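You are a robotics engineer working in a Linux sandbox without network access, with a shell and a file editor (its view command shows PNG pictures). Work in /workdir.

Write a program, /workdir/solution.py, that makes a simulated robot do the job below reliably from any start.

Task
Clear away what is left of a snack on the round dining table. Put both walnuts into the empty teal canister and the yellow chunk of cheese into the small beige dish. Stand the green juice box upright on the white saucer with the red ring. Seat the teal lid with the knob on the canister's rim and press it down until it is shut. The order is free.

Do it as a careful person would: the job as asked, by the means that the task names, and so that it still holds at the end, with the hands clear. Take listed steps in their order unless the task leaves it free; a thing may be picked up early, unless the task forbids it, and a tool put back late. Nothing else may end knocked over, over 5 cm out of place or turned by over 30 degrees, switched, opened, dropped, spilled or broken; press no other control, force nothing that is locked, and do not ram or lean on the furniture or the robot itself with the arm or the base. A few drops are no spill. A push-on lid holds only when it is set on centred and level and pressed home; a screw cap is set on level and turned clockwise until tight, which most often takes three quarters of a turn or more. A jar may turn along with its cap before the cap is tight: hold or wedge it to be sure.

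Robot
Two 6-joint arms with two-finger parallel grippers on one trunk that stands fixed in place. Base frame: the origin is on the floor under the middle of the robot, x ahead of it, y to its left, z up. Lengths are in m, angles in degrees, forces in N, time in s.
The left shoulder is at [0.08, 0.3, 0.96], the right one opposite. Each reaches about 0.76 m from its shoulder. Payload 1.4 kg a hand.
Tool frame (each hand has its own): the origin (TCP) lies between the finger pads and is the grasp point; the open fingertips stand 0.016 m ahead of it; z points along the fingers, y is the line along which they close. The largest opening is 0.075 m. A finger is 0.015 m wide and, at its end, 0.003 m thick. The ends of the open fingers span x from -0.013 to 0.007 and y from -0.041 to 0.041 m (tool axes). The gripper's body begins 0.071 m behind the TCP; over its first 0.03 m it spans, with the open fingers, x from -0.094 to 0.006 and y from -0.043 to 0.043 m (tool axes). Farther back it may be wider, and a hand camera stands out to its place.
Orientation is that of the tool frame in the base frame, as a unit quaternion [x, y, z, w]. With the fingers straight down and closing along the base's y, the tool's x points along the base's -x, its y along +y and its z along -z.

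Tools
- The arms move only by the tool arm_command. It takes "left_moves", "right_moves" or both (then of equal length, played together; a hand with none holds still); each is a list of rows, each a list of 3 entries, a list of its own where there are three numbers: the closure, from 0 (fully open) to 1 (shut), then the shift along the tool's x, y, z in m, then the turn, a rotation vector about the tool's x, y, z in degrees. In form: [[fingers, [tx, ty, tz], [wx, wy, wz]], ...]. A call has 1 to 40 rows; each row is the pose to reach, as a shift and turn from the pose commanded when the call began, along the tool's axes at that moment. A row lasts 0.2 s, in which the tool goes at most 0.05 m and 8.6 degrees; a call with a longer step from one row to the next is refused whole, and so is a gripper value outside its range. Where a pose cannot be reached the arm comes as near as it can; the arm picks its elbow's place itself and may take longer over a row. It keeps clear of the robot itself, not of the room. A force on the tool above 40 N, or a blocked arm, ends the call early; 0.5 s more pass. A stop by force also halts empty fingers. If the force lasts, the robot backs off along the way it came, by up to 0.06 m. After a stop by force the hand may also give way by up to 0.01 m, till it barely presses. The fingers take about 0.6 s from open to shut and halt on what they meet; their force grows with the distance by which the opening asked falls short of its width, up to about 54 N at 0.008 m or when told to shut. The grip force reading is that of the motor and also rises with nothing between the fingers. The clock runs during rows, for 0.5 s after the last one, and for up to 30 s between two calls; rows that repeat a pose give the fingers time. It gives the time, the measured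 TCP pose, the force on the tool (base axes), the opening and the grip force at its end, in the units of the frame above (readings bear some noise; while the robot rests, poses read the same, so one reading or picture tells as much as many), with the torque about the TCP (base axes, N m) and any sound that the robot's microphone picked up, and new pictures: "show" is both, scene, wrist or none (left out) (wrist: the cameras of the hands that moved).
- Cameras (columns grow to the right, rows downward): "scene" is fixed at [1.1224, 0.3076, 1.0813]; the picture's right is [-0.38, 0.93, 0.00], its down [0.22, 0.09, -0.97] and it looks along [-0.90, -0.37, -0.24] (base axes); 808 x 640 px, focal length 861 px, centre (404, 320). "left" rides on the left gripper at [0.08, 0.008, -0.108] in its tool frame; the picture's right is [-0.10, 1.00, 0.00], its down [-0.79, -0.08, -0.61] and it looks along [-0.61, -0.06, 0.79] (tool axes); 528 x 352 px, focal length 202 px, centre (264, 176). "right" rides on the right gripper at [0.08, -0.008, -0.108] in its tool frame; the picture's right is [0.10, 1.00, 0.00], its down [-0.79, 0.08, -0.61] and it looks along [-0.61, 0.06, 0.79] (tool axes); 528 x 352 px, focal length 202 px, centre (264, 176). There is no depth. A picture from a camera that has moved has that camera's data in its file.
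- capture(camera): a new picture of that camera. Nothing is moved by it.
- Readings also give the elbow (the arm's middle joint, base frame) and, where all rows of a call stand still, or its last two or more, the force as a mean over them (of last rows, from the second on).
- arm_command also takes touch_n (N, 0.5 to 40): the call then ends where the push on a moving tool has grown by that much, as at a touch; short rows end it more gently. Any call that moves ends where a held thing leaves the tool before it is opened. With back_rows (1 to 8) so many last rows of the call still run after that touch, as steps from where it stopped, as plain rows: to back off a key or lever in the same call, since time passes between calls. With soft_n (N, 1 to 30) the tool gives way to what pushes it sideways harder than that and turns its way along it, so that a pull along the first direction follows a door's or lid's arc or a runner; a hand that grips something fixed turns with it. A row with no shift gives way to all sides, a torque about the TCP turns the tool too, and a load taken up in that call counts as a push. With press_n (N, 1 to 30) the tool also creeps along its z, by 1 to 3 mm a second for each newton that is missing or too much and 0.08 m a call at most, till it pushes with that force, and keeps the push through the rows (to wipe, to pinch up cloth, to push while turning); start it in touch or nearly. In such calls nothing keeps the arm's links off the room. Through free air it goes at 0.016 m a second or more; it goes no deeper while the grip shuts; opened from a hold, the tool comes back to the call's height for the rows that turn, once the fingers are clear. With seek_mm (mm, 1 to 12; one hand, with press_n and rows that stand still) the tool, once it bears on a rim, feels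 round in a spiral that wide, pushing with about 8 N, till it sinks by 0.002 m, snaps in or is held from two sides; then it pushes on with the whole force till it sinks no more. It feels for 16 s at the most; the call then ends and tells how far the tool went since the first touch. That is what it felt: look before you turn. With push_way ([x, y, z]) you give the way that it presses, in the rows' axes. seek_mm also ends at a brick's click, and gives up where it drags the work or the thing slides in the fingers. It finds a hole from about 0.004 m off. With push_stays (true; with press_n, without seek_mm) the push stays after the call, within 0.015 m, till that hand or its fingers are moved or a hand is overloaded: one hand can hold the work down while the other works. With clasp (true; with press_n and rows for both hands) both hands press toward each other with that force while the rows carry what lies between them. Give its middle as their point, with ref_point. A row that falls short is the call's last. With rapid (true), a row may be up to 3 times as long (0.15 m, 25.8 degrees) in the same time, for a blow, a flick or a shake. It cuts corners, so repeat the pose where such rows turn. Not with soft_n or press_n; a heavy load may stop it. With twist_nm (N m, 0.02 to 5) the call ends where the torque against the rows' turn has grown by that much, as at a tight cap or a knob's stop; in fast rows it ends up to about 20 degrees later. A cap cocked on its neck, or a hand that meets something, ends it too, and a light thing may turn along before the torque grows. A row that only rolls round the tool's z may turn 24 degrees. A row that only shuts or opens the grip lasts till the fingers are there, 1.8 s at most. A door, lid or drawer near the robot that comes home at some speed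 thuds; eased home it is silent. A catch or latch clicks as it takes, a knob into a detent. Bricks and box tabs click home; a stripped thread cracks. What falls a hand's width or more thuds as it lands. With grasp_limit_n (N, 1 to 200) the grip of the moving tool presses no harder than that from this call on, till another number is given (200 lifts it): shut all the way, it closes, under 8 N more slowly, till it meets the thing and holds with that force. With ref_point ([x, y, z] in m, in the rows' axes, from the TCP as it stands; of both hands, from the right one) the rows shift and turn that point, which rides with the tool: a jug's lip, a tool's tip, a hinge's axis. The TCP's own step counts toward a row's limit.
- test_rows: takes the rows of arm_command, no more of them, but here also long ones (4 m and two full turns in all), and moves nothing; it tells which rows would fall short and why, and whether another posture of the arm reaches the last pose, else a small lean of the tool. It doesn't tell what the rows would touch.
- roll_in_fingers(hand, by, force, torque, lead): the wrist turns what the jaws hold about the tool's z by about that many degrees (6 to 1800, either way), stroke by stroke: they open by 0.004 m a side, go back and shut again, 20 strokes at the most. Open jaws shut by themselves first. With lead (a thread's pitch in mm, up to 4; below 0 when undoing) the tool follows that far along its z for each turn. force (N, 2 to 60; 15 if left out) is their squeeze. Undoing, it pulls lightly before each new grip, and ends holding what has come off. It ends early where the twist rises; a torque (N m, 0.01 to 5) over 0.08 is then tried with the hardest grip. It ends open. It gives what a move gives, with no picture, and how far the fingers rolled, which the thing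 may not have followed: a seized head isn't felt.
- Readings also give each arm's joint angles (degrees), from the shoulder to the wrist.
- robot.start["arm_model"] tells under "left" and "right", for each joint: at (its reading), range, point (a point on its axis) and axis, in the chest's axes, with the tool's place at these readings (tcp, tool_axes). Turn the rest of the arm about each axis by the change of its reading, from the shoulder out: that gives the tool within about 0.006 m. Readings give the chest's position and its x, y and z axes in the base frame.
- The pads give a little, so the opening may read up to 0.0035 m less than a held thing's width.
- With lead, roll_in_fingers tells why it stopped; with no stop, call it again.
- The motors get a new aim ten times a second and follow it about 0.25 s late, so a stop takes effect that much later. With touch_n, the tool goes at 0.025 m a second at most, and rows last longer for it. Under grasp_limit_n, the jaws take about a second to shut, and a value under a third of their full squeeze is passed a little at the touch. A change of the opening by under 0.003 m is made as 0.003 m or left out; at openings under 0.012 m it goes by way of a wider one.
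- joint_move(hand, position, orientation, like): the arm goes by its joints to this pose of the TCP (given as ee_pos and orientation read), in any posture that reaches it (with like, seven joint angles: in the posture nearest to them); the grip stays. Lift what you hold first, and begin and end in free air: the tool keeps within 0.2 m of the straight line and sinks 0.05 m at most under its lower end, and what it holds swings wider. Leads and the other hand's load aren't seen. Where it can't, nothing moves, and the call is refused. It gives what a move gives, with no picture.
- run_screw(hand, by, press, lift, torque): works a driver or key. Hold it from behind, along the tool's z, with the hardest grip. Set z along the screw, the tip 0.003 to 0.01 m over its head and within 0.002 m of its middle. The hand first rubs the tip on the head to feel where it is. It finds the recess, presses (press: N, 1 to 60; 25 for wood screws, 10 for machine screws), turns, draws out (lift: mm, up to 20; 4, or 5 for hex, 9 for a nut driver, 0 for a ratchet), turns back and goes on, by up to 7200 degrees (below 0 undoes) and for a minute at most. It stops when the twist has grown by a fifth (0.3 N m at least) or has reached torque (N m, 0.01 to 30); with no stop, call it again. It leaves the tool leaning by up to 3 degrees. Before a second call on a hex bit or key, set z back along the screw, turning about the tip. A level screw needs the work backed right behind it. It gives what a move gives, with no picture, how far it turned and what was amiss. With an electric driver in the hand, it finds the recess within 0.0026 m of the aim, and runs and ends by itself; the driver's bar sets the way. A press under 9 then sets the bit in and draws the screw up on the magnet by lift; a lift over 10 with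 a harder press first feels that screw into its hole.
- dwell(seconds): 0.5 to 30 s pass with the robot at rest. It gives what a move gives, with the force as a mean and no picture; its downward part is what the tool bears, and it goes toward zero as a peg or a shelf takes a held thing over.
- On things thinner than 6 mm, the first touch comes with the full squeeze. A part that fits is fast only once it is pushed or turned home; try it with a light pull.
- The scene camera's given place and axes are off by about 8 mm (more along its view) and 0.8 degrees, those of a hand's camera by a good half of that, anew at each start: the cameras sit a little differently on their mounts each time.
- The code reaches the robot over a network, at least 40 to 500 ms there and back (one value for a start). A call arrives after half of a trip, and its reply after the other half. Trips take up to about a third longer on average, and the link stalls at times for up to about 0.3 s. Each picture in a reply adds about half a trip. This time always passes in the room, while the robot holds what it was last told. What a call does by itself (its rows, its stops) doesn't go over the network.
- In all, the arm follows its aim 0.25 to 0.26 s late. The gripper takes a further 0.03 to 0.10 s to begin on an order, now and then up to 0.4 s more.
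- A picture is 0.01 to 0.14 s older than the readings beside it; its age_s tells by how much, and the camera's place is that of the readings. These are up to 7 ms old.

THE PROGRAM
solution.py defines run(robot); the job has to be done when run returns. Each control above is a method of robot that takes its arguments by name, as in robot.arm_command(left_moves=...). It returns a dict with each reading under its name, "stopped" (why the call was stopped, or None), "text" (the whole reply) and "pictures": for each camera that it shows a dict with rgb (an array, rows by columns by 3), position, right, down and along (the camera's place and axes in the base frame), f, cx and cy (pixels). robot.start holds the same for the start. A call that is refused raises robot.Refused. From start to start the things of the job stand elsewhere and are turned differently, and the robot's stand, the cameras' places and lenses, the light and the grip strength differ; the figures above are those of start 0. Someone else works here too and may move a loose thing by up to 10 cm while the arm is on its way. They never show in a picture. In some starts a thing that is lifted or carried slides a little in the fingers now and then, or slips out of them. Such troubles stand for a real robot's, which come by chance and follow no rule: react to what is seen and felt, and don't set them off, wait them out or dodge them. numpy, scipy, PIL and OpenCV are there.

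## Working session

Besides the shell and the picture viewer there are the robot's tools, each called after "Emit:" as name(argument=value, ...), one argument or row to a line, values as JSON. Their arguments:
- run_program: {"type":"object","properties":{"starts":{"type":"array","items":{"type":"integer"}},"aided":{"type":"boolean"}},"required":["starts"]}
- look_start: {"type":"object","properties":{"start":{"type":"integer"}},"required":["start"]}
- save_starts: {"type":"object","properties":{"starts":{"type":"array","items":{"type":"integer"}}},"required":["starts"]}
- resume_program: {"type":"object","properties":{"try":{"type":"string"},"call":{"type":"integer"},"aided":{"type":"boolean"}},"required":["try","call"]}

Start 0 reads:
time_s: 0.0
left_ee_pos: [0.3967, 0.3001, 0.8854]
left_orientation: [0.004, 1.0, 0.004, -0.001]
left_force: [0.2, 0.5, 0.2]
left_wrist_torque: [0.01, 0.01, 0.02]
left_finger_gap: 0.075
left_grasp_force: 0.0
left_joint angles: [0.2, 26.7, 0.0, 93.2, 60.1, 90.4, -0.3]
left_elbow: [0.1978, 0.299, 1.196]
right_ee_pos: [0.3995, -0.2993, 0.8846]
right_orientation: [-0.004, 1.0, -0.003, 0.005]
right_force: [0.3, -0.1, -0.6]
right_wrist_torque: [-0.01, 0.01, -0.02]
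right_finger_gap: 0.075
right_grasp_force: 0.0
right_joint angles: [0.3, 26.8, 0.0, 93.2, 59.5, 90.3, -0.2]
right_elbow: [0.1991, -0.299, 1.1961]
chest position: [0.0001, 0.0, 0.9601]
chest axes: [[1.0, 0.0, 0.0], [0.0, 1.0, 0.0], [0.0, 0.0, 1.0]]
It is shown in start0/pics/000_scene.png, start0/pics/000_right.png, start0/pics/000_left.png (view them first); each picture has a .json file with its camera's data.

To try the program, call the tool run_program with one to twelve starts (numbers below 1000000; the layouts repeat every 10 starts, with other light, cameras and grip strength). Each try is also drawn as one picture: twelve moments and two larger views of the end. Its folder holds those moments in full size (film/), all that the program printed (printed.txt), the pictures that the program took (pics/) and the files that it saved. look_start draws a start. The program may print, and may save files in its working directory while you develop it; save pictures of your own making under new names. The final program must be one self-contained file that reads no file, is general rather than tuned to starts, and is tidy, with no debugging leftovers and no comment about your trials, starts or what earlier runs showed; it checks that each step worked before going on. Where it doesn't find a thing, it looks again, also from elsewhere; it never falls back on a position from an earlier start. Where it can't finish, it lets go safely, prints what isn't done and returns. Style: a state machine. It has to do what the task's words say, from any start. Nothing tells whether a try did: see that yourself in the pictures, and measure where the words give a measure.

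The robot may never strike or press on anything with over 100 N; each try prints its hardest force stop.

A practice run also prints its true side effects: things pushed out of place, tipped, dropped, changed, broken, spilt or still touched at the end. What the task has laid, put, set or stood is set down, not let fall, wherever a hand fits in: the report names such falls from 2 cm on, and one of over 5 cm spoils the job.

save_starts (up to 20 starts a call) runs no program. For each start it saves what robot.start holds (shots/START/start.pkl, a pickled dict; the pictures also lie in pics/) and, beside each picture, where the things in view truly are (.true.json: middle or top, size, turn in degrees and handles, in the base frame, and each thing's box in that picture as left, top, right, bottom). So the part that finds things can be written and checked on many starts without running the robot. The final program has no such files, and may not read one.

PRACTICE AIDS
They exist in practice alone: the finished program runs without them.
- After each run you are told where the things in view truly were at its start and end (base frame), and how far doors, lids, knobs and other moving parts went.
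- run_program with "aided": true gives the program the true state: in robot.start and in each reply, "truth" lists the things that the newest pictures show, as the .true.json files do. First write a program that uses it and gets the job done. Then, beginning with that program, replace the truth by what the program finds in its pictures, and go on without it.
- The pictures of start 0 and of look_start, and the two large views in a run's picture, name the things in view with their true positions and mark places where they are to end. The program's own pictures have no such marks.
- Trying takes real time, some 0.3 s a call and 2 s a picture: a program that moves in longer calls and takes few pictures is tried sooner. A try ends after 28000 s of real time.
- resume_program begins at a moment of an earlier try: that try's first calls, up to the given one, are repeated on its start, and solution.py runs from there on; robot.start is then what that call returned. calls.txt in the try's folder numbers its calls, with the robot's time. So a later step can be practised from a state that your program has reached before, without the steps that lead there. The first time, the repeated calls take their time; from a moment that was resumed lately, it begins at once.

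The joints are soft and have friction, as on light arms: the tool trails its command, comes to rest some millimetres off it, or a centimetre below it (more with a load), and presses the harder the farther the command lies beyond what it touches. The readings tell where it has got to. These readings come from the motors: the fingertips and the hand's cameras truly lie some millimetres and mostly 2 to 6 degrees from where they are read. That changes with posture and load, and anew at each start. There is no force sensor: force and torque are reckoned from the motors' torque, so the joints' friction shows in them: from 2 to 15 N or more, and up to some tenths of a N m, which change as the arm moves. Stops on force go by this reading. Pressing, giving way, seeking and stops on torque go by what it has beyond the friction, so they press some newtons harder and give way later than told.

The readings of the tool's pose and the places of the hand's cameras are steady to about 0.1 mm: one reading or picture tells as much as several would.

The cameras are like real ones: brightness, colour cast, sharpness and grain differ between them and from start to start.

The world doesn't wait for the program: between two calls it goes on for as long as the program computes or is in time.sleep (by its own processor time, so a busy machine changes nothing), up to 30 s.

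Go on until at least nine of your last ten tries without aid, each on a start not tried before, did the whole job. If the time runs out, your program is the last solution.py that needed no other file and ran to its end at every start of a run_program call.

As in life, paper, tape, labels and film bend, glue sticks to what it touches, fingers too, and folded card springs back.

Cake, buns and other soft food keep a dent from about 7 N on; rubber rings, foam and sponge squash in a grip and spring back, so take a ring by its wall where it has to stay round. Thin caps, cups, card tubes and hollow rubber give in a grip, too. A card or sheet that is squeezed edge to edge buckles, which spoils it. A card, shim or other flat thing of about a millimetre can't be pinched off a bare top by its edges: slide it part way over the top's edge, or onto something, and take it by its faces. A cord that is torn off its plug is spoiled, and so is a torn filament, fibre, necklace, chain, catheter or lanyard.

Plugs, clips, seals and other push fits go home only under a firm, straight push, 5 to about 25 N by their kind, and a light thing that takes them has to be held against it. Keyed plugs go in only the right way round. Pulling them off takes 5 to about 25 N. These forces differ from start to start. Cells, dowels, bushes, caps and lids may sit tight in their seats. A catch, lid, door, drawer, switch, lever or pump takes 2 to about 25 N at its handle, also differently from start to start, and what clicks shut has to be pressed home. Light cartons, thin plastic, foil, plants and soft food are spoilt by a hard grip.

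```bash
cd /workdir; ls -laR . | head -50; cat start0/pics/*.json; nproc; free -g; python3 -c "import sys, numpy, scipy, cv2, PIL; print(sys.version, numpy.__version__, scipy.__version__, cv2.__version__, PIL.__version__)"; pip list 2>/dev/null
```

```text
.:
total 16
drwxr-xr-x  4 agent agent 4096 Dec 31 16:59 .
drwxr-xr-x 22 root  root  4096 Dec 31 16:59 ..
drwxr-xr-x  2 agent agent 4096 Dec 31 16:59 pics
drwxr-xr-x  3 agent agent 4096 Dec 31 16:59 start0

./pics:
total 8
drwxr-xr-x 2 agent agent 4096 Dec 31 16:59 .
drwxr-xr-x 4 agent agent 4096 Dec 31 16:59 ..

./start0:
total 12
drwxr-xr-x 3 agent agent 4096 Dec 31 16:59 .
drwxr-xr-x 4 agent agent 4096 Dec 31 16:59 ..
drwxr-xr-x 2 agent agent 4096 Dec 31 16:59 pics

./start0/pics:
total 1296
drwxr-xr-x 2 agent agent   4096 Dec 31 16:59 .
drwxr-xr-x 3 agent agent   4096 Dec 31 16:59 ..
-rw-r--r-- 1 agent agent    198 Jan  1  1970 000_left.json
-rw-r--r-- 1 agent agent 305999 Jan  1  1970 000_left.png
-rw-r--r-- 1 agent agent    199 Jan  1  1970 000_right.json
-rw-r--r-- 1 agent agent 274564 Jan  1  1970 000_right.png
-rw-r--r-- 1 agent agent    196 Jan  1  1970 000_scene.json
-rw-r--r-- 1 agent agent 720008 Jan  1  1970 000_scene.png
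{"position": [0.3169, 0.3083, 0.9935], "right": [0.105, 0.9945, 0.0054], "down": [0.7881, -0.0865, 0.6094], "along": [0.6065, -0.0597, -0.7928], "f": 201.7, "cx": 264.0, "cy": 176.0, "age_s": 0.029}{"position": [0.3186, -0.307, 0.9917], "right": [-0.1079, 0.9941, -0.0078], "down": [0.7812, 0.0897, 0.6178], "along": [0.6149, 0.0606, -0.7862], "f": 201.7, "cx": 264.0, "cy": 176.0, "age_s": 0.025}{"position": [1.1224, 0.3076, 1.0813], "right": [-0.3788, 0.9255, 0.0], "down": [0.2195, 0.0899, -0.9715], "along": [-0.899, -0.368, -0.2372], "f": 861.0, "cx": 404.0, "cy": 320.0, "age_s": 0.047}2
               total        used        free      shared  buff/cache   available
Mem:               3           0           3           0           0           3
Swap:              0           0           0
3.13.15 (main, Aug  5 2026, 12:25:43) [GCC 15.3.0] 2.3.5 1.16.1 4.12.0 12.3.0
```

View /workdir/start0/pics/000_scene.png

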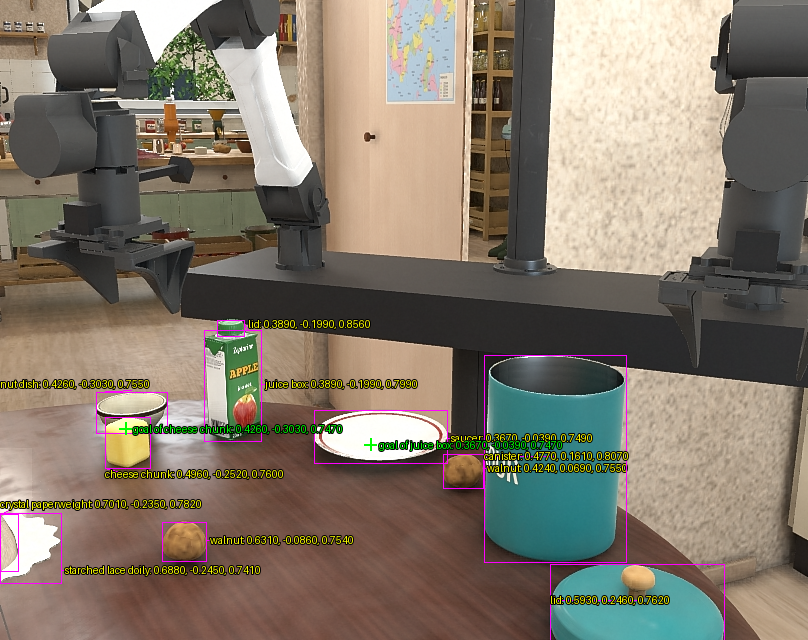

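View /workdir/start0/pics/000_right.png

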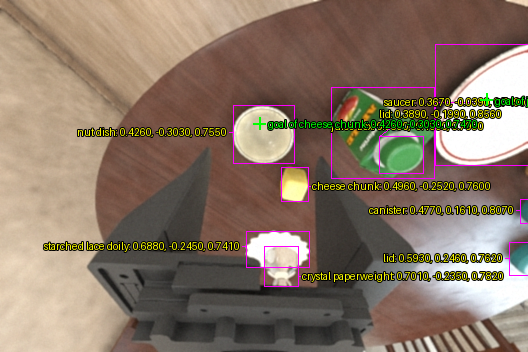

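View /workdir/start0/pics/000_left.png

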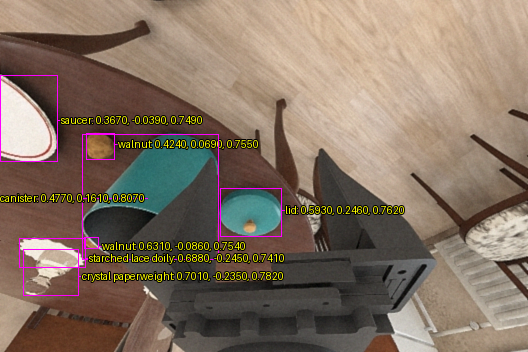

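Emit:
save_starts(
  starts=[0,1,2,3,4,5,6,7,8,9,10,11,12,13,14,15,16,17,18,19],
)

```text
shots/0: start.pkl, pics/000_scene.true.json, pics/000_right.true.json, pics/000_left.true.json
shots/1: start.pkl, pics/000_scene.true.json, pics/000_right.true.json, pics/000_left.true.json
shots/2: start.pkl, pics/000_scene.true.json, pics/000_right.true.json, pics/000_left.true.json
shots/3: start.pkl, pics/000_scene.true.json, pics/000_right.true.json, pics/000_left.true.json
shots/4: start.pkl, pics/000_scene.true.json, pics/000_right.true.json, pics/000_left.true.json
shots/5: start.pkl, pics/000_scene.true.json, pics/000_right.true.json, pics/000_left.true.json
shots/6: start.pkl, pics/000_scene.true.json, pics/000_right.true.json, pics/000_left.true.json
shots/7: start.pkl, pics/000_scene.true.json, pics/000_right.true.json, pics/000_left.true.json
shots/8: start.pkl, pics/000_scene.true.json, pics/000_right.true.json, pics/000_left.true.json
shots/9: start.pkl, pics/000_scene.true.json, pics/000_right.true.json, pics/000_left.true.json
shots/10: start.pkl, pics/000_scene.true.json, pics/000_right.true.json, pics/000_left.true.json
shots/11: start.pkl, pics/000_scene.true.json, pics/000_right.true.json, pics/000_left.true.json
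shots/12: start.pkl, pics/000_scene.true.json, pics/000_right.true.json, pics/000_left.true.json
shots/13: start.pkl, pics/000_scene.true.json, pics/000_right.true.json, pics/000_left.true.json
shots/14: start.pkl, pics/000_scene.true.json, pics/000_right.true.json, pics/000_left.true.json
shots/15: start.pkl, pics/000_scene.true.json, pics/000_right.true.json, pics/000_left.true.json
shots/16: start.pkl, pics/000_scene.true.json, pics/000_right.true.json, pics/000_left.true.json
shots/17: start.pkl, pics/000_scene.true.json, pics/000_right.true.json, pics/000_left.true.json
shots/18: start.pkl, pics/000_scene.true.json, pics/000_right.true.json, pics/000_left.true.json
shots/19: start.pkl, pics/000_scene.true.json, pics/000_right.true.json, pics/000_left.true.json
```

```bash
cd /workdir; ls shots/0 shots/0/pics; cat shots/0/pics/000_scene.true.json; echo; python3 -c "
import pickle
s=pickle.load(open('shots/0/start.pkl','rb'))
for k,v in s.items():
    if k=='pictures':
        for c,p in v.items():
            print(c,{a:(b if a!='rgb' else b.shape) for a,b in p.items()})
    else: print(k,repr(v))
"
```

```text
shots/0:
pics
start.pkl

shots/0/pics:
000_left.json
000_left.png
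000_left.true.json
000_right.json
000_right.png
000_right.true.json
000_scene.json
000_scene.png
000_scene.true.json
{"time_s": 0.0, "things": [{"name": "walnut", "centre": [0.424, 0.069, 0.755], "size": [0.039, 0.032, 0.029], "yaw": 145.0, "tilt": 0, "foot_top_z": [0.74, 0.769], "box": [443, 454, 483, 488]}, {"name": "canister", "centre": [0.477, 0.161, 0.807], "size": [0.106, 0.106, 0.135], "yaw": 44.0, "tilt": 0, "foot_top_z": [0.74, 0.875], "box": [484, 355, 626, 562]}, {"name": "walnut", "centre": [0.631, -0.086, 0.754], "size": [0.038, 0.031, 0.028], "yaw": -94.0, "tilt": 0, "foot_top_z": [0.74, 0.768], "box": [162, 522, 206, 561]}, {"name": "cheese chunk", "centre": [0.496, -0.252, 0.76], "size": [0.034, 0.03, 0.041], "yaw": -5.0, "tilt": 0, "foot_top_z": [0.74, 0.781], "box": [105, 417, 150, 468]}, {"name": "nut dish", "centre": [0.426, -0.303, 0.755], "size": [0.072, 0.068, 0.031], "yaw": -101.0, "tilt": 0, "foot_top_z": [0.74, 0.771], "box": [96, 392, 167, 433]}, {"name": "juice box", "centre": [0.389, -0.199, 0.799], "size": [0.048, 0.038, 0.118], "yaw": 165.0, "tilt": 0, "foot_top_z": [0.74, 0.858], "box": [204, 330, 261, 441]}, {"name": "saucer", "centre": [0.367, -0.039, 0.749], "size": [0.136, 0.136, 0.018], "yaw": 59.0, "tilt": 0, "foot_top_z": [0.74, 0.758], "box": [314, 410, 447, 463]}, {"name": "lid", "centre": [0.389, -0.199, 0.856], "size": [0.027, 0.027, 0.011], "yaw": 165.0, "tilt": 0, "foot_top_z": [0.85, 0.861], "box": [217, 320, 244, 336]}, {"name": "lid", "centre": [0.593, 0.246, 0.762], "size": [0.112, 0.112, 0.044], "yaw": -45.0, "tilt": 0, "foot_top_z": [0.74, 0.784], "handles": [[0.593, 0.246, 0.779]], "box": [550, 564, 724, 640]}, {"name": "starched lace doily", "centre": [0.688, -0.245, 0.741], "size": [0.122, 0.122, 0.002], "yaw": -53.0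, "tilt": 0, "foot_top_z": [0.74, 0.742], "box": [0, 513, 61, 583]}, {"name": "crystal paperweight", "centre": [0.701, -0.235, 0.782], "size": [0.072, 0.072, 0.08], "yaw": -52.0, "tilt": 0, "foot_top_z": [0.742, 0.822], "box": [0, 514, 18, 571]}]}
stopped None
text 'time_s: 0.0\nleft_ee_pos: [0.3967, 0.3001, 0.8854]\nleft_orientation: [0.004, 1.0, 0.004, -0.001]\nleft_force: [0.2, 0.5, 0.2]\nleft_wrist_torque: [0.01, 0.01, 0.02]\nleft_finger_gap: 0.075\nleft_grasp_force: 0.0\nleft_joint angles: [0.2, 26.7, 0.0, 93.2, 60.1, 90.4, -0.3]\nleft_elbow: [0.1978, 0.299, 1.196]\nright_ee_pos: [0.3995, -0.2993, 0.8846]\nright_orientation: [-0.004, 1.0, -0.003, 0.005]\nright_force: [0.3, -0.1, -0.6]\nright_wrist_torque: [-0.01, 0.01, -0.02]\nright_finger_gap: 0.075\nright_grasp_force: 0.0\nright_joint angles: [0.3, 26.8, 0.0, 93.2, 59.5, 90.3, -0.2]\nright_elbow: [0.1991, -0.299, 1.1961]\nchest position: [0.0001, 0.0, 0.9601]\nchest axes: [[1.0, 0.0, 0.0], [0.0, 1.0, 0.0], [0.0, 0.0, 1.0]]'
time_s 0.0
left_ee_pos [0.3967, 0.3001, 0.8854]
left_orientation [0.004, 1.0, 0.004, -0.001]
left_force [0.2, 0.5, 0.2]
left_wrist_torque [0.01, 0.01, 0.02]
left_finger_gap 0.075
left_grasp_force 0.0
left_joint angles [0.2, 26.7, 0.0, 93.2, 60.1, 90.4, -0.3]
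left_elbow [0.1978, 0.299, 1.196]
right_ee_pos [0.3995, -0.2993, 0.8846]
right_orientation [-0.004, 1.0, -0.003, 0.005]
right_force [0.3, -0.1, -0.6]
right_wrist_torque [-0.01, 0.01, -0.02]
right_finger_gap 0.075
right_grasp_force 0.0
right_joint angles [0.3, 26.8, 0.0, 93.2, 59.5, 90.3, -0.2]
right_elbow [0.1991, -0.299, 1.1961]
chest position [0.0001, 0.0, 0.9601]
chest axes [[1.0, 0.0, 0.0], [0.0, 1.0, 0.0], [0.0, 0.0, 1.0]]
scene {'position': array([1.1224, 0.3076, 1.0813]), 'right': array([-0.3788,  0.9255,  0.    ]), 'down': array([ 0.2195,  0.0899, -0.9715]), 'along': array([-0.899 , -0.368 , -0.2372]), 'f': 861.0, 'cx': 404.0, 'cy': 320.0, 'age_s': 0.047, 'rgb': (640, 808, 3)}
right {'position': array([ 0.3186, -0.307 ,  0.9917]), 'right': array([-0.1079,  0.9941, -0.0078]), 'down': array([0.7812, 0.0897, 0.6178]), 'along': array([ 0.6149,  0.0606, -0.7862]), 'f': 201.7, 'cx': 264.0, 'cy': 176.0, 'age_s': 0.025, 'rgb': (352, 528, 3)}
left {'position': array([0.3169, 0.3083, 0.9935]), 'right': array([0.105 , 0.9945, 0.0054]), 'down': array([ 0.7881, -0.0865,  0.6094]), 'along': array([ 0.6065, -0.0597, -0.7928]), 'f': 201.7, 'cx': 264.0, 'cy': 176.0, 'age_s': 0.029, 'rgb': (352, 528, 3)}
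arm_model {'left': {'at': [0.23, 26.66, 0.0, 93.24, 60.15, 90.4, -0.3], 'range': [[-148.0, 173.0], [-88.0, 118.0], [0.0, 0.0], [2.0, 175.0], [-88.0, 88.0], [2.0, 178.0], [-118.0, 118.0]], 'point': [[0.06, 0.3, -0.0409], [0.08, 0.2999, 0.0], [0.08, 0.2999, 0.0], [0.1985, 0.2994, 0.2359], [0.4408, 0.2985, 0.1658], [0.4802, 0.2983, 0.0917], [0.4407, 0.2987, 0.0565]], 'axis': [[0.0, 0.0, -1.0], [0.004, 1.0, 0.0], [0.0, 0.0, 0.0], [0.004, 1.0, 0.0], [0.004, 1.0, 0.0], [1.0, -0.004, -0.0009], [0.0009, -0.007, 1.0]], 'slides': [False, False, False, False, False, False, False], 'tcp': [0.3966, 0.3001, -0.0745], 'tool_axes': [[-1.0, 0.0092, 0.0009], [0.0093, 0.9999, 0.007], [-0.0009, 0.007, -1.0]]}, 'right': {'at': [0.31, 26.77, 0.0, 93.19, 59.47, 90.34, -0.21], 'range': [[-148.0, 173.0], [-88.0, 118.0], [0.0, 0.0], [2.0, 175.0], [-88.0, 88.0], [2.0, 178.0], [-118.0, 118.0]], 'point': [[0.06, -0.3, -0.0409], [0.08, -0.2999, 0.0], [0.08, -0.2999, 0.0], [0.1989, -0.2992, 0.2357], [0.4411, -0.2979, 0.1653], [0.4814, -0.2977, 0.0917], [0.4422, -0.2981, 0.056]], 'axis': [[0.0, 0.0, 1.0], [-0.0054, 1.0, 0.0], [0.0, 0.0, 0.0], [-0.0054, 1.0, 0.0], [-0.0054, 1.0, 0.0], [-0.9999, -0.0054, -0.0098], [0.0098, -0.0059, -0.9999]], 'slides': [False, False, False, False, False, False, False], 'tcp': [0.3995, -0.2993, -0.0754], 'tool_axes': [[-0.9999, -0.0092, -0.0098], [-0.0091, 0.9999, -0.006], [0.0098, -0.0059, -0.9999]]}}
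```

```bash
cd /workdir; mkdir -p dev; cat > dev/montage.py <<'EOF'
import sys, cv2, numpy as np
def montage(ims, cols, scale=1.0):
    ims=[cv2.resize(i,None,fx=scale,fy=scale,interpolation=cv2.INTER_AREA if scale<1 else cv2.INTER_CUBIC) if scale!=1 else i for i in ims]
    h=max(i.shape[0] for i in ims); w=max(i.shape[1] for i in ims)
    rows=(len(ims)+cols-1)//cols
    out=np.zeros((rows*h,cols*w,3),np.uint8)
    for k,i in enumerate(ims):
        r,c=divmod(k,cols); out[r*h:r*h+i.shape[0],c*w:c*w+i.shape[1]]=i
    return out
if __name__=='__main__':
    out=sys.argv[1]; cols=int(sys.argv[2]); sc=float(sys.argv[3])
    ims=[]
    for f in sys.argv[4:]:
        im=cv2.imread(f); cv2.putText(im,'/'.join(f.split('/')[-3:]),(4,14),0,0.45,(0,255,255),1); ims.append(im)
    cv2.imwrite(out,montage(ims,cols,sc))
EOF
python3 dev/montage.py dev/m1.png 3 0.75 shots/{1,2,3,4,5,6,7,8,9}/pics/000_scene.png
```

```text
(no output)
```

View /workdir/dev/m1.png

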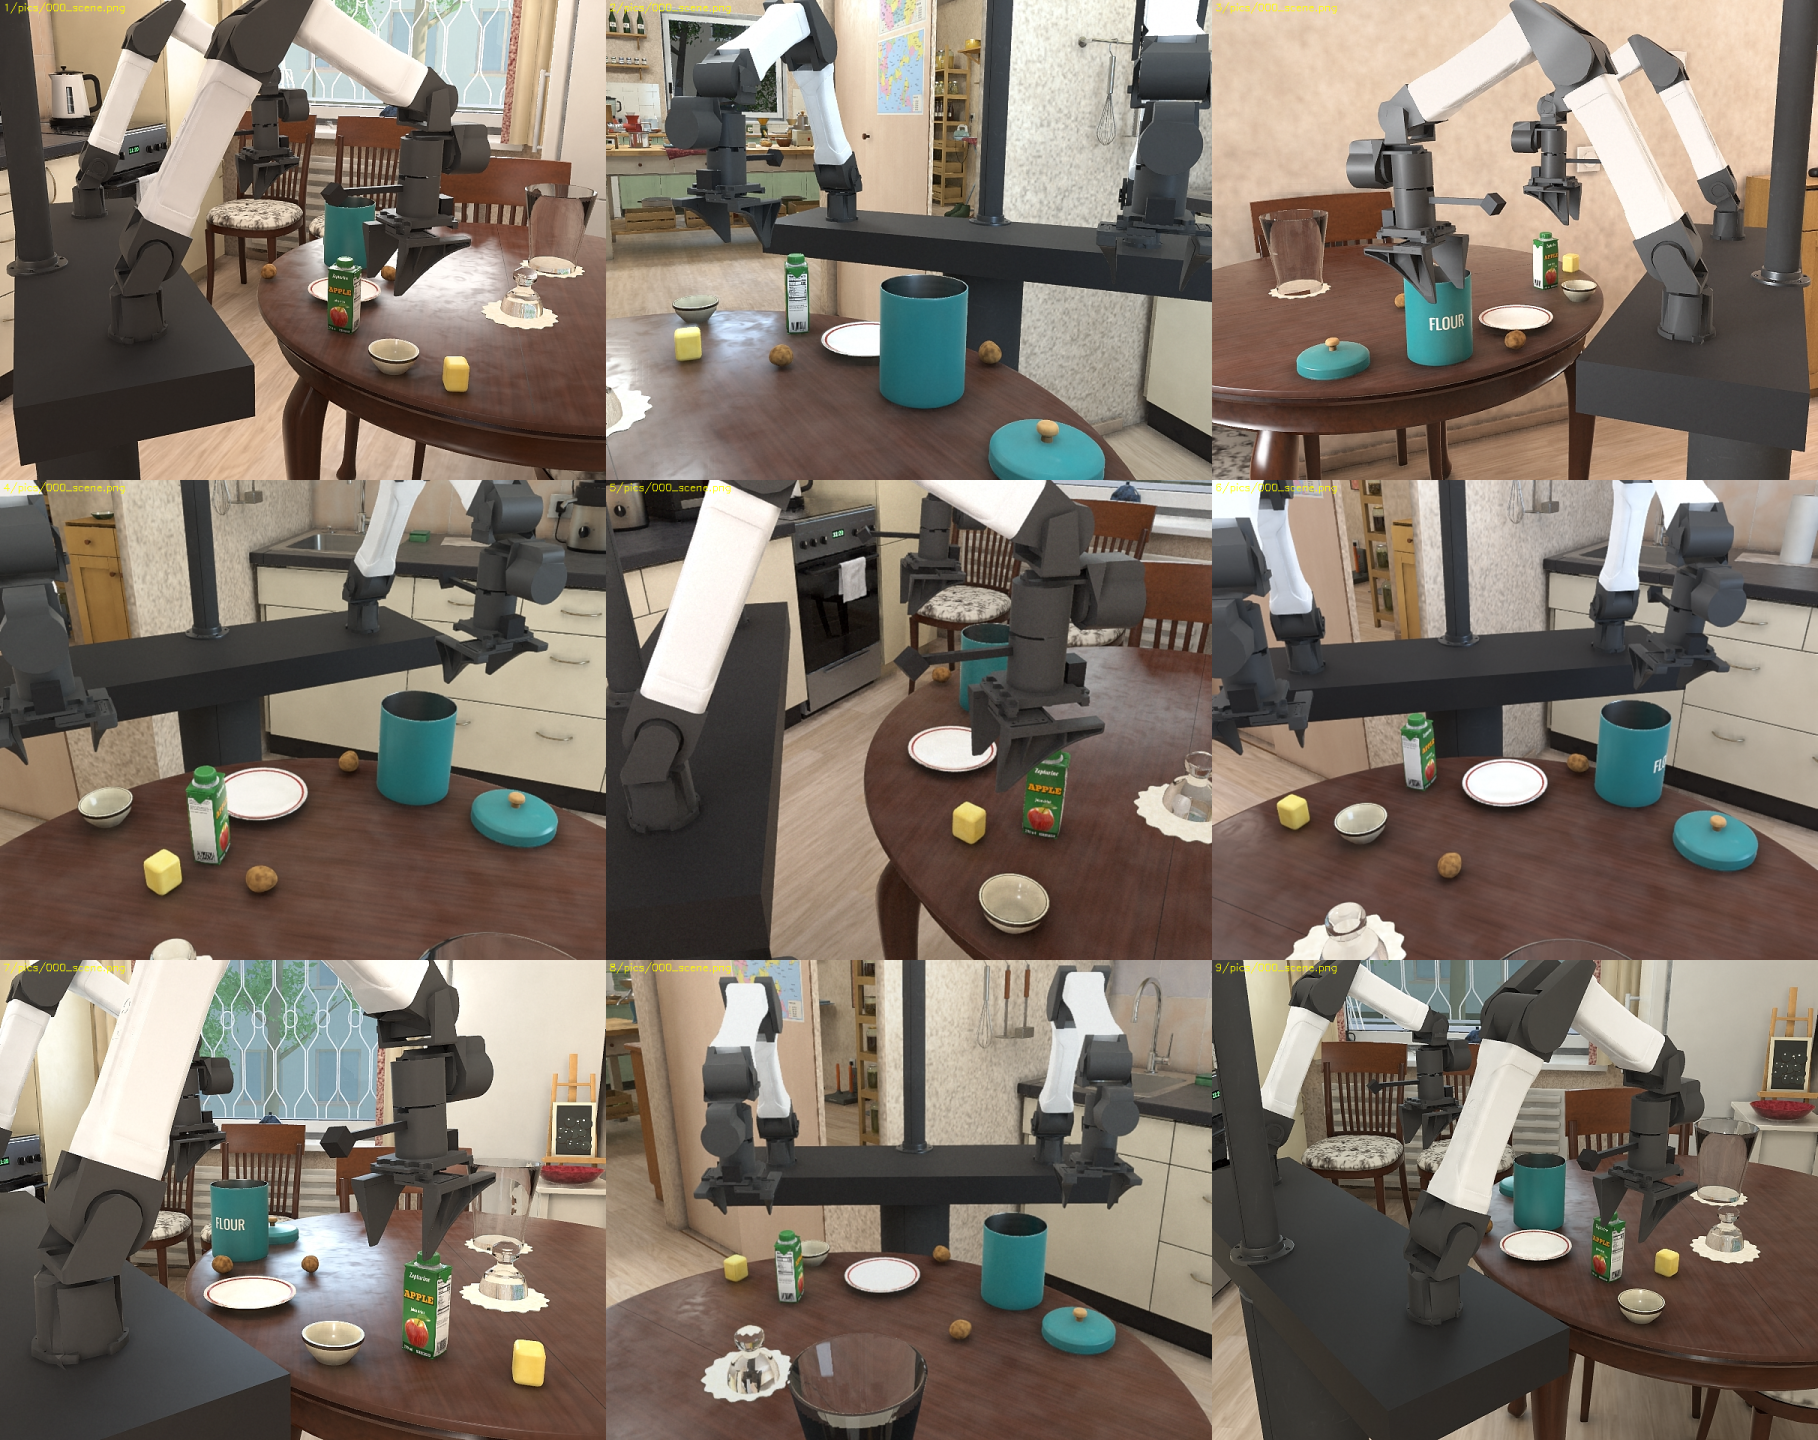

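```bash
cd /workdir; python3 dev/montage.py dev/m2.png 4 0.9 $(for i in 0 1 2 3 4 5 6 7 8 9; do echo shots/$i/pics/000_right.png shots/$i/pics/000_left.png; done); python3 dev/montage.py dev/m1.png 3 0.75 shots/{10,11,12,13,14,15,16,17,18}/pics/000_scene.png
python3 - <<'EOF'
import json,pickle,numpy as np
for s in range(20):
    th={}
    for c in ['scene','left','right']:
        for t in json.load(open(f'shots/{s}/pics/000_{c}.true.json'))['things']:
            th[(t['name'],tuple(t['centre']))]=t
    st=pickle.load(open(f'shots/{s}/start.pkl','rb'))
    print('start',s, st['pictures']['scene']['position'], st['pictures']['scene']['f'], st['pictures']['scene']['rgb'].shape, st['pictures']['left']['f'], st['pictures']['right']['f'],st['left_ee_pos'],st['right_ee_pos'], st['chest position'])
    if s<12:
      for k,t in sorted(th.items()):
        print('   ',t['name'].ljust(22),t['centre'],t['size'],t['yaw'],t['foot_top_z'],t.get('handles',''))
EOF
```

```text
start 0 [1.1224 0.3076 1.0813] 861.0 (640, 808, 3) 201.7 201.7 [0.3967, 0.3001, 0.8854] [0.3995, -0.2993, 0.8846] [0.0001, 0.0, 0.9601]
    canister               [0.477, 0.161, 0.807] [0.106, 0.106, 0.135] 44.0 [0.74, 0.875] 
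    cheese chunk           [0.496, -0.252, 0.76] [0.034, 0.03, 0.041] -5.0 [0.74, 0.781] 
    crystal paperweight    [0.701, -0.235, 0.782] [0.072, 0.072, 0.08] -52.0 [0.742, 0.822] 
    juice box              [0.389, -0.199, 0.799] [0.048, 0.038, 0.118] 165.0 [0.74, 0.858] 
    lid                    [0.389, -0.199, 0.856] [0.027, 0.027, 0.011] 165.0 [0.85, 0.861] 
    lid                    [0.593, 0.246, 0.762] [0.112, 0.112, 0.044] -45.0 [0.74, 0.784] [[0.593, 0.246, 0.779]]
    nut dish               [0.426, -0.303, 0.755] [0.072, 0.068, 0.031] -101.0 [0.74, 0.771] 
    saucer                 [0.367, -0.039, 0.749] [0.136, 0.136, 0.018] 59.0 [0.74, 0.758] 
    starched lace doily    [0.688, -0.245, 0.741] [0.122, 0.122, 0.002] -53.0 [0.74, 0.742] 
    walnut                 [0.424, 0.069, 0.755] [0.039, 0.032, 0.029] 145.0 [0.74, 0.769] 
    walnut                 [0.631, -0.086, 0.754] [0.038, 0.031, 0.028] -94.0 [0.74, 0.768] 
start 1 [-0.0477 -1.0806  1.2025] 879.2 (640, 808, 3) 201.7 201.7 [0.3972, 0.3008, 0.8855] [0.3981, -0.2993, 0.8844] [0.0, -0.0002, 0.9601]
    canister               [0.57, 0.154, 0.807] [0.106, 0.106, 0.135] 51.0 [0.74, 0.875] 
    cheese chunk           [0.469, -0.381, 0.76] [0.034, 0.03, 0.041] -115.0 [0.74, 0.781] 
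    crystal paperweight    [0.736, -0.2, 0.782] [0.072, 0.072, 0.08] -52.0 [0.742, 0.822] 
    juice box              [0.411, -0.149, 0.799] [0.048, 0.038, 0.118] -50.0 [0.74, 0.858] 
    lid                    [0.411, -0.149, 0.856] [0.027, 0.027, 0.011] -50.0 [0.85, 0.861] 
    lid                    [0.628, 0.281, 0.762] [0.112, 0.112, 0.044] -45.0 [0.74, 0.784] [[0.628, 0.281, 0.779]]
    nut dish               [0.416, -0.302, 0.755] [0.072, 0.068, 0.031] -92.0 [0.74, 0.771] 
    saucer                 [0.475, -0.02, 0.749] [0.136, 0.136, 0.018] 115.0 [0.74, 0.758] 
    starched lace doily    [0.723, -0.21, 0.741] [0.122, 0.122, 0.002] -53.0 [0.74, 0.742] 
    walnut                 [0.377, 0.122, 0.755] [0.039, 0.032, 0.029] 51.0 [0.74, 0.769] 
    walnut                 [0.598, 0.028, 0.754] [0.038, 0.031, 0.028] -54.0 [0.74, 0.768] 
start 2 [1.1467 0.2442 1.0788] 767.9 (640, 808, 3) 201.7 201.7 [0.3978, 0.2996, 0.8853] [0.3968, -0.2993, 0.8848] [0.0, -0.0002, 0.9599]
    canister               [0.521, 0.045, 0.807] [0.106, 0.106, 0.135] -39.0 [0.74, 0.875] 
    cheese chunk           [0.554, -0.289, 0.76] [0.034, 0.03, 0.041] 132.0 [0.74, 0.781] 
    crystal paperweight    [0.736, -0.271, 0.782] [0.072, 0.072, 0.08] -52.0 [0.742, 0.822] 
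    juice box              [0.398, -0.209, 0.799] [0.048, 0.038, 0.118] 35.0 [0.74, 0.858] 
    lid                    [0.398, -0.209, 0.856] [0.027, 0.027, 0.011] 35.0 [0.85, 0.861] 
    lid                    [0.628, 0.211, 0.762] [0.112, 0.112, 0.044] -45.0 [0.74, 0.784] [[0.628, 0.211, 0.779]]
    nut dish               [0.422, -0.387, 0.755] [0.072, 0.068, 0.031] 6.0 [0.74, 0.771] 
    saucer                 [0.424, -0.074, 0.749] [0.136, 0.136, 0.018] -43.0 [0.74, 0.758] 
    starched lace doily    [0.723, -0.281, 0.741] [0.122, 0.122, 0.002] -53.0 [0.74, 0.742] 
    walnut                 [0.409, 0.106, 0.755] [0.039, 0.032, 0.029] -151.0 [0.74, 0.769] 
    walnut                 [0.528, -0.155, 0.754] [0.038, 0.031, 0.028] -101.0 [0.74, 0.768] 
start 3 [-0.0463  1.1093  1.1475] 879.2 (640, 808, 3) 201.7 201.7 [0.3981, 0.3003, 0.8854] [0.3978, -0.2978, 0.8843] [-0.0001, 0.0001, 0.96]
    canister               [0.459, 0.216, 0.807] [0.106, 0.106, 0.135] -136.0 [0.74, 0.875] 
    cheese chunk           [0.415, -0.351, 0.76] [0.034, 0.03, 0.041] 77.0 [0.74, 0.781] 
    crystal paperweight    [0.701, -0.165, 0.782] [0.072, 0.072, 0.08] -52.0 [0.742, 0.822] 
    juice box              [0.426, -0.206, 0.799] [0.048, 0.038, 0.118] -119.0 [0.74, 0.858] 
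    lid                    [0.426, -0.206, 0.856] [0.027, 0.027, 0.011] -119.0 [0.85, 0.861] 
    lid                    [0.593, 0.317, 0.762] [0.112, 0.112, 0.044] -45.0 [0.74, 0.784] [[0.593, 0.317, 0.779]]
    nut dish               [0.333, -0.146, 0.755] [0.072, 0.068, 0.031] -136.0 [0.74, 0.771] 
    saucer                 [0.396, 0.042, 0.749] [0.136, 0.136, 0.018] -45.0 [0.74, 0.758] 
    starched lace doily    [0.688, -0.175, 0.741] [0.122, 0.122, 0.002] -53.0 [0.74, 0.742] 
    walnut                 [0.353, 0.151, 0.755] [0.039, 0.032, 0.029] -111.0 [0.74, 0.769] 
    walnut                 [0.642, 0.027, 0.754] [0.038, 0.031, 0.028] 70.0 [0.74, 0.768] 
start 4 [ 1.0883 -0.2771  1.2205] 775.9 (640, 808, 3) 201.7 201.7 [0.3982, 0.3025, 0.8853] [0.3971, -0.2996, 0.8846] [-0.0001, 0.0001, 0.96]
    canister               [0.46, 0.171, 0.807] [0.106, 0.106, 0.135] -50.0 [0.74, 0.875] 
    cheese chunk           [0.524, -0.214, 0.76] [0.034, 0.03, 0.041] -63.0 [0.74, 0.781] 
    crystal paperweight    [0.701, -0.235, 0.782] [0.072, 0.072, 0.08] -52.0 [0.742, 0.822] 
    juice box              [0.489, -0.146, 0.799] [0.048, 0.038, 0.118] 145.0 [0.74, 0.858] 
    lid                    [0.489, -0.146, 0.856] [0.027, 0.027, 0.011] 145.0 [0.85, 0.861] 
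    lid                    [0.593, 0.246, 0.762] [0.112, 0.112, 0.044] -45.0 [0.74, 0.784] [[0.593, 0.246, 0.779]]
    nut dish               [0.359, -0.259, 0.755] [0.072, 0.068, 0.031] 29.0 [0.74, 0.771] 
    saucer                 [0.402, -0.05, 0.749] [0.136, 0.136, 0.018] 146.0 [0.74, 0.758] 
    starched lace doily    [0.688, -0.245, 0.741] [0.122, 0.122, 0.002] -53.0 [0.74, 0.742] 
    walnut                 [0.378, 0.105, 0.755] [0.039, 0.032, 0.029] -43.0 [0.74, 0.769] 
    walnut                 [0.576, -0.111, 0.754] [0.038, 0.031, 0.028] -108.0 [0.74, 0.768] 
start 5 [ 0.2375 -0.8197  1.2197] 796.9 (640, 808, 3) 201.7 201.7 [0.3985, 0.2972, 0.8844] [0.3977, -0.2995, 0.8843] [0.0, 0.0002, 0.9601]
    canister               [0.519, 0.116, 0.807] [0.106, 0.106, 0.135] -131.0 [0.74, 0.875] 
    cheese chunk           [0.393, -0.245, 0.76] [0.034, 0.03, 0.041] 130.0 [0.74, 0.781] 
    crystal paperweight    [0.701, -0.235, 0.782] [0.072, 0.072, 0.08] -52.0 [0.742, 0.822] 
    juice box              [0.488, -0.246, 0.799] [0.048, 0.038, 0.118] -27.0 [0.74, 0.858] 
    lid                    [0.488, -0.246, 0.856] [0.027, 0.027, 0.011] -27.0 [0.85, 0.861] 
    lid                    [0.593, 0.246, 0.762] [0.112, 0.112, 0.044] -45.0 [0.74, 0.784] [[0.593, 0.246, 0.779]]
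    nut dish               [0.405, -0.387, 0.755] [0.072, 0.068, 0.031] -129.0 [0.74, 0.771] 
    saucer                 [0.414, -0.051, 0.749] [0.136, 0.136, 0.018] 123.0 [0.74, 0.758] 
    starched lace doily    [0.688, -0.245, 0.741] [0.122, 0.122, 0.002] -53.0 [0.74, 0.742] 
    walnut                 [0.454, 0.225, 0.755] [0.039, 0.032, 0.029] 0.0 [0.74, 0.769] 
    walnut                 [0.558, -0.078, 0.754] [0.038, 0.031, 0.028] -7.0 [0.74, 0.768] 
start 6 [ 1.1049 -0.1109  1.2423] 740.9 (640, 808, 3) 201.7 201.7 [0.307, 0.2992, 0.8842] [0.3971, -0.3036, 0.8843] [0.0001, -0.0, 0.9601]
    canister               [0.403, 0.216, 0.807] [0.106, 0.106, 0.135] 137.0 [0.74, 0.875] 
    cheese chunk           [0.39, -0.296, 0.76] [0.034, 0.03, 0.041] 49.0 [0.74, 0.781] 
    crystal paperweight    [0.665, -0.2, 0.782] [0.072, 0.072, 0.08] -52.0 [0.742, 0.822] 
    juice box              [0.317, -0.109, 0.799] [0.048, 0.038, 0.118] 149.0 [0.74, 0.858] 
    lid                    [0.317, -0.109, 0.856] [0.027, 0.027, 0.011] 149.0 [0.85, 0.861] 
    lid                    [0.557, 0.281, 0.762] [0.112, 0.112, 0.044] -45.0 [0.74, 0.784] [[0.557, 0.281, 0.779]]
    nut dish               [0.438, -0.198, 0.755] [0.072, 0.068, 0.031] 145.0 [0.74, 0.771] 
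    round dining table     [0.729, -0.088, 0.37] [0.984, 0.984, 0.74] -35.0 [0.0, 0.74] 
    saucer                 [0.363, 0.022, 0.749] [0.136, 0.136, 0.018] -134.0 [0.74, 0.758] 
    starched lace doily    [0.652, -0.21, 0.741] [0.122, 0.122, 0.002] -53.0 [0.74, 0.742] 
    walnut                 [0.332, 0.154, 0.755] [0.039, 0.032, 0.029] -128.0 [0.74, 0.769] 
    walnut                 [0.542, -0.086, 0.754] [0.038, 0.031, 0.028] 161.0 [0.74, 0.768] 
start 7 [-0.0479 -0.7391  1.0496] 772.9 (640, 808, 3) 201.7 201.7 [0.3941, 0.2987, 0.8913] [0.3987, -0.3026, 0.8882] [-0.0, 0.0001, 0.9599]
    canister               [0.478, 0.181, 0.807] [0.106, 0.106, 0.135] -52.0 [0.74, 0.875] 
    cheese chunk           [0.491, -0.413, 0.76] [0.034, 0.03, 0.041] -143.0 [0.74, 0.781] 
    crystal paperweight    [0.701, -0.235, 0.782] [0.072, 0.072, 0.08] -52.0 [0.742, 0.822] 
    juice box              [0.455, -0.298, 0.799] [0.048, 0.038, 0.118] -79.0 [0.74, 0.858] 
    lid                    [0.455, -0.298, 0.856] [0.027, 0.027, 0.011] -79.0 [0.85, 0.861] 
    lid                    [0.593, 0.246, 0.762] [0.112, 0.112, 0.044] -45.0 [0.74, 0.784] [[0.593, 0.246, 0.779]]
    nut dish               [0.353, -0.248, 0.755] [0.072, 0.068, 0.031] -178.0 [0.74, 0.771] 
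    saucer                 [0.368, -0.036, 0.749] [0.136, 0.136, 0.018] 59.0 [0.74, 0.758] 
    starched lace doily    [0.688, -0.245, 0.741] [0.122, 0.122, 0.002] -53.0 [0.74, 0.742] 
    walnut                 [0.397, 0.103, 0.755] [0.039, 0.032, 0.029] 112.0 [0.74, 0.769] 
    walnut                 [0.52, 0.02, 0.754] [0.038, 0.031, 0.028] 55.0 [0.74, 0.768] 
start 8 [ 1.4729 -0.0179  1.2949] 879.2 (640, 808, 3) 201.7 201.7 [0.3943, 0.2977, 0.8899] [0.3993, -0.2997, 0.8845] [0.0001, 0.0001, 0.9599]
    canister               [0.466, 0.162, 0.807] [0.106, 0.106, 0.135] -149.0 [0.74, 0.875] 
    cheese chunk           [0.391, -0.333, 0.76] [0.034, 0.03, 0.041] 148.0 [0.74, 0.781] 
    crystal paperweight    [0.701, -0.235, 0.782] [0.072, 0.072, 0.08] -52.0 [0.742, 0.822] 
    juice box              [0.464, -0.221, 0.799] [0.048, 0.038, 0.118] -6.0 [0.74, 0.858] 
    lid                    [0.464, -0.221, 0.856] [0.027, 0.027, 0.011] -6.0 [0.85, 0.861] 
    lid                    [0.593, 0.246, 0.762] [0.112, 0.112, 0.044] -45.0 [0.74, 0.784] [[0.593, 0.246, 0.779]]
    nut dish               [0.327, -0.204, 0.755] [0.072, 0.068, 0.031] 158.0 [0.74, 0.771] 
    saucer                 [0.409, -0.064, 0.749] [0.136, 0.136, 0.018] -23.0 [0.74, 0.758] 
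    starched lace doily    [0.688, -0.245, 0.741] [0.122, 0.122, 0.002] -53.0 [0.74, 0.742] 
    walnut                 [0.329, 0.047, 0.755] [0.039, 0.032, 0.029] 36.0 [0.74, 0.769] 
    walnut                 [0.598, 0.062, 0.754] [0.038, 0.031, 0.028] 138.0 [0.74, 0.768] 
start 9 [-0.3092 -0.9174  1.274 ] 879.2 (640, 808, 3) 201.7 201.7 [0.3983, 0.3018, 0.8845] [0.3971, -0.3023, 0.8841] [0.0, -0.0, 0.9601]
    canister               [0.532, 0.042, 0.807] [0.106, 0.106, 0.135] 137.0 [0.74, 0.875] 
    cheese chunk           [0.554, -0.274, 0.76] [0.034, 0.03, 0.041] 96.0 [0.74, 0.781] 
    crystal paperweight    [0.736, -0.271, 0.782] [0.072, 0.072, 0.08] -52.0 [0.742, 0.822] 
    juice box              [0.462, -0.216, 0.799] [0.048, 0.038, 0.118] -90.0 [0.74, 0.858] 
    lid                    [0.462, -0.216, 0.856] [0.027, 0.027, 0.011] -90.0 [0.85, 0.861] 
    lid                    [0.628, 0.211, 0.762] [0.112, 0.112, 0.044] -45.0 [0.74, 0.784] [[0.628, 0.211, 0.779]]
    nut dish               [0.403, -0.345, 0.755] [0.072, 0.068, 0.031] -147.0 [0.74, 0.771] 
    saucer                 [0.431, -0.064, 0.749] [0.136, 0.136, 0.018] -45.0 [0.74, 0.758] 
    starched lace doily    [0.723, -0.281, 0.741] [0.122, 0.122, 0.002] -53.0 [0.74, 0.742] 
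    walnut                 [0.407, 0.067, 0.755] [0.039, 0.032, 0.029] -178.0 [0.74, 0.769] 
    walnut                 [0.569, -0.1, 0.754] [0.038, 0.031, 0.028] 60.0 [0.74, 0.768] 
start 10 [ 1.0744 -0.4135  1.1784] 836.6 (640, 808, 3) 201.7 201.7 [0.3965, 0.303, 0.8853] [0.3995, -0.2995, 0.8843] [-0.0002, 0.0001, 0.9602]
    canister               [0.477, 0.161, 0.807] [0.106, 0.106, 0.135] 44.0 [0.74, 0.875] 
    cheese chunk           [0.496, -0.252, 0.76] [0.034, 0.03, 0.041] -5.0 [0.74, 0.781] 
    crystal paperweight    [0.701, -0.235, 0.782] [0.072, 0.072, 0.08] -52.0 [0.742, 0.822] 
    juice box              [0.389, -0.199, 0.799] [0.048, 0.038, 0.118] 165.0 [0.74, 0.858] 
    lid                    [0.389, -0.199, 0.856] [0.027, 0.027, 0.011] 165.0 [0.85, 0.861] 
    lid                    [0.593, 0.246, 0.762] [0.112, 0.112, 0.044] -45.0 [0.74, 0.784] [[0.593, 0.246, 0.779]]
    nut dish               [0.426, -0.303, 0.755] [0.072, 0.068, 0.031] -101.0 [0.74, 0.771] 
    saucer                 [0.367, -0.039, 0.749] [0.136, 0.136, 0.018] 59.0 [0.74, 0.758] 
    starched lace doily    [0.688, -0.245, 0.741] [0.122, 0.122, 0.002] -53.0 [0.74, 0.742] 
    walnut                 [0.424, 0.069, 0.755] [0.039, 0.032, 0.029] 145.0 [0.74, 0.769] 
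    walnut                 [0.631, -0.086, 0.754] [0.038, 0.031, 0.028] -94.0 [0.74, 0.768] 
start 11 [ 0.0313 -0.7262  1.1692] 818.0 (640, 808, 3) 201.7 201.7 [0.397, 0.2997, 0.8855] [0.3983, -0.3018, 0.8843] [0.0, -0.0001, 0.9599]
    canister               [0.57, 0.154, 0.807] [0.106, 0.106, 0.135] 51.0 [0.74, 0.875] 
    cheese chunk           [0.469, -0.381, 0.76] [0.034, 0.03, 0.041] -115.0 [0.74, 0.781] 
    crystal paperweight    [0.736, -0.2, 0.782] [0.072, 0.072, 0.08] -52.0 [0.742, 0.822] 
    juice box              [0.411, -0.149, 0.799] [0.048, 0.038, 0.118] -50.0 [0.74, 0.858] 
    lid                    [0.411, -0.149, 0.856] [0.027, 0.027, 0.011] -50.0 [0.85, 0.861] 
    lid                    [0.628, 0.281, 0.762] [0.112, 0.112, 0.044] -45.0 [0.74, 0.784] [[0.628, 0.281, 0.779]]
    nut dish               [0.416, -0.302, 0.755] [0.072, 0.068, 0.031] -92.0 [0.74, 0.771] 
    saucer                 [0.475, -0.02, 0.749] [0.136, 0.136, 0.018] 115.0 [0.74, 0.758] 
    starched lace doily    [0.723, -0.21, 0.741] [0.122, 0.122, 0.002] -53.0 [0.74, 0.742] 
    walnut                 [0.377, 0.122, 0.755] [0.039, 0.032, 0.029] 51.0 [0.74, 0.769] 
    walnut                 [0.598, 0.028, 0.754] [0.038, 0.031, 0.028] -54.0 [0.74, 0.768] 
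start 12 [1.1354 0.2328 1.1419] 775.6 (640, 808, 3) 201.7 201.7 [0.3978, 0.2996, 0.8847] [0.3967, -0.3028, 0.8843] [0.0002, 0.0, 0.96]
start 13 [0.394  0.8105 1.2308] 879.2 (640, 808, 3) 201.7 201.7 [0.3982, 0.301, 0.8849] [0.3976, -0.3027, 0.8843] [0.0001, -0.0001, 0.9599]
start 14 [ 0.5782 -0.802   1.0409] 862.6 (640, 808, 3) 201.7 201.7 [0.3981, 0.3023, 0.8851] [0.3974, -0.2996, 0.8846] [-0.0, 0.0, 0.9599]
start 15 [-0.101  -0.7319  1.0652] 879.2 (640, 808, 3) 201.7 201.7 [0.3984, 0.2992, 0.8849] [0.3976, -0.2995, 0.8843] [-0.0001, 0.0001, 0.9599]
start 16 [ 0.9622 -0.4988  1.0645] 829.8 (640, 808, 3) 201.7 201.7 [0.3072, 0.3011, 0.8845] [0.3968, -0.3024, 0.8842] [-0.0001, 0.0001, 0.9601]
start 17 [-0.0862 -1.0784  1.2521] 879.2 (640, 808, 3) 201.7 201.7 [0.3939, 0.3023, 0.8918] [0.3978, -0.3029, 0.8867] [-0.0, -0.0, 0.9603]
start 18 [ 1.0518 -0.3792  1.1494] 747.3 (640, 808, 3) 201.7 201.7 [0.3961, 0.3019, 0.8912] [0.3993, -0.3027, 0.8846] [-0.0001, 0.0001, 0.9599]
start 19 [-0.0319 -1.1027  1.2162] 879.2 (640, 808, 3) 201.7 201.7 [0.3988, 0.301, 0.885] [0.3973, -0.2994, 0.8843] [0.0, 0.0001, 0.96]
```

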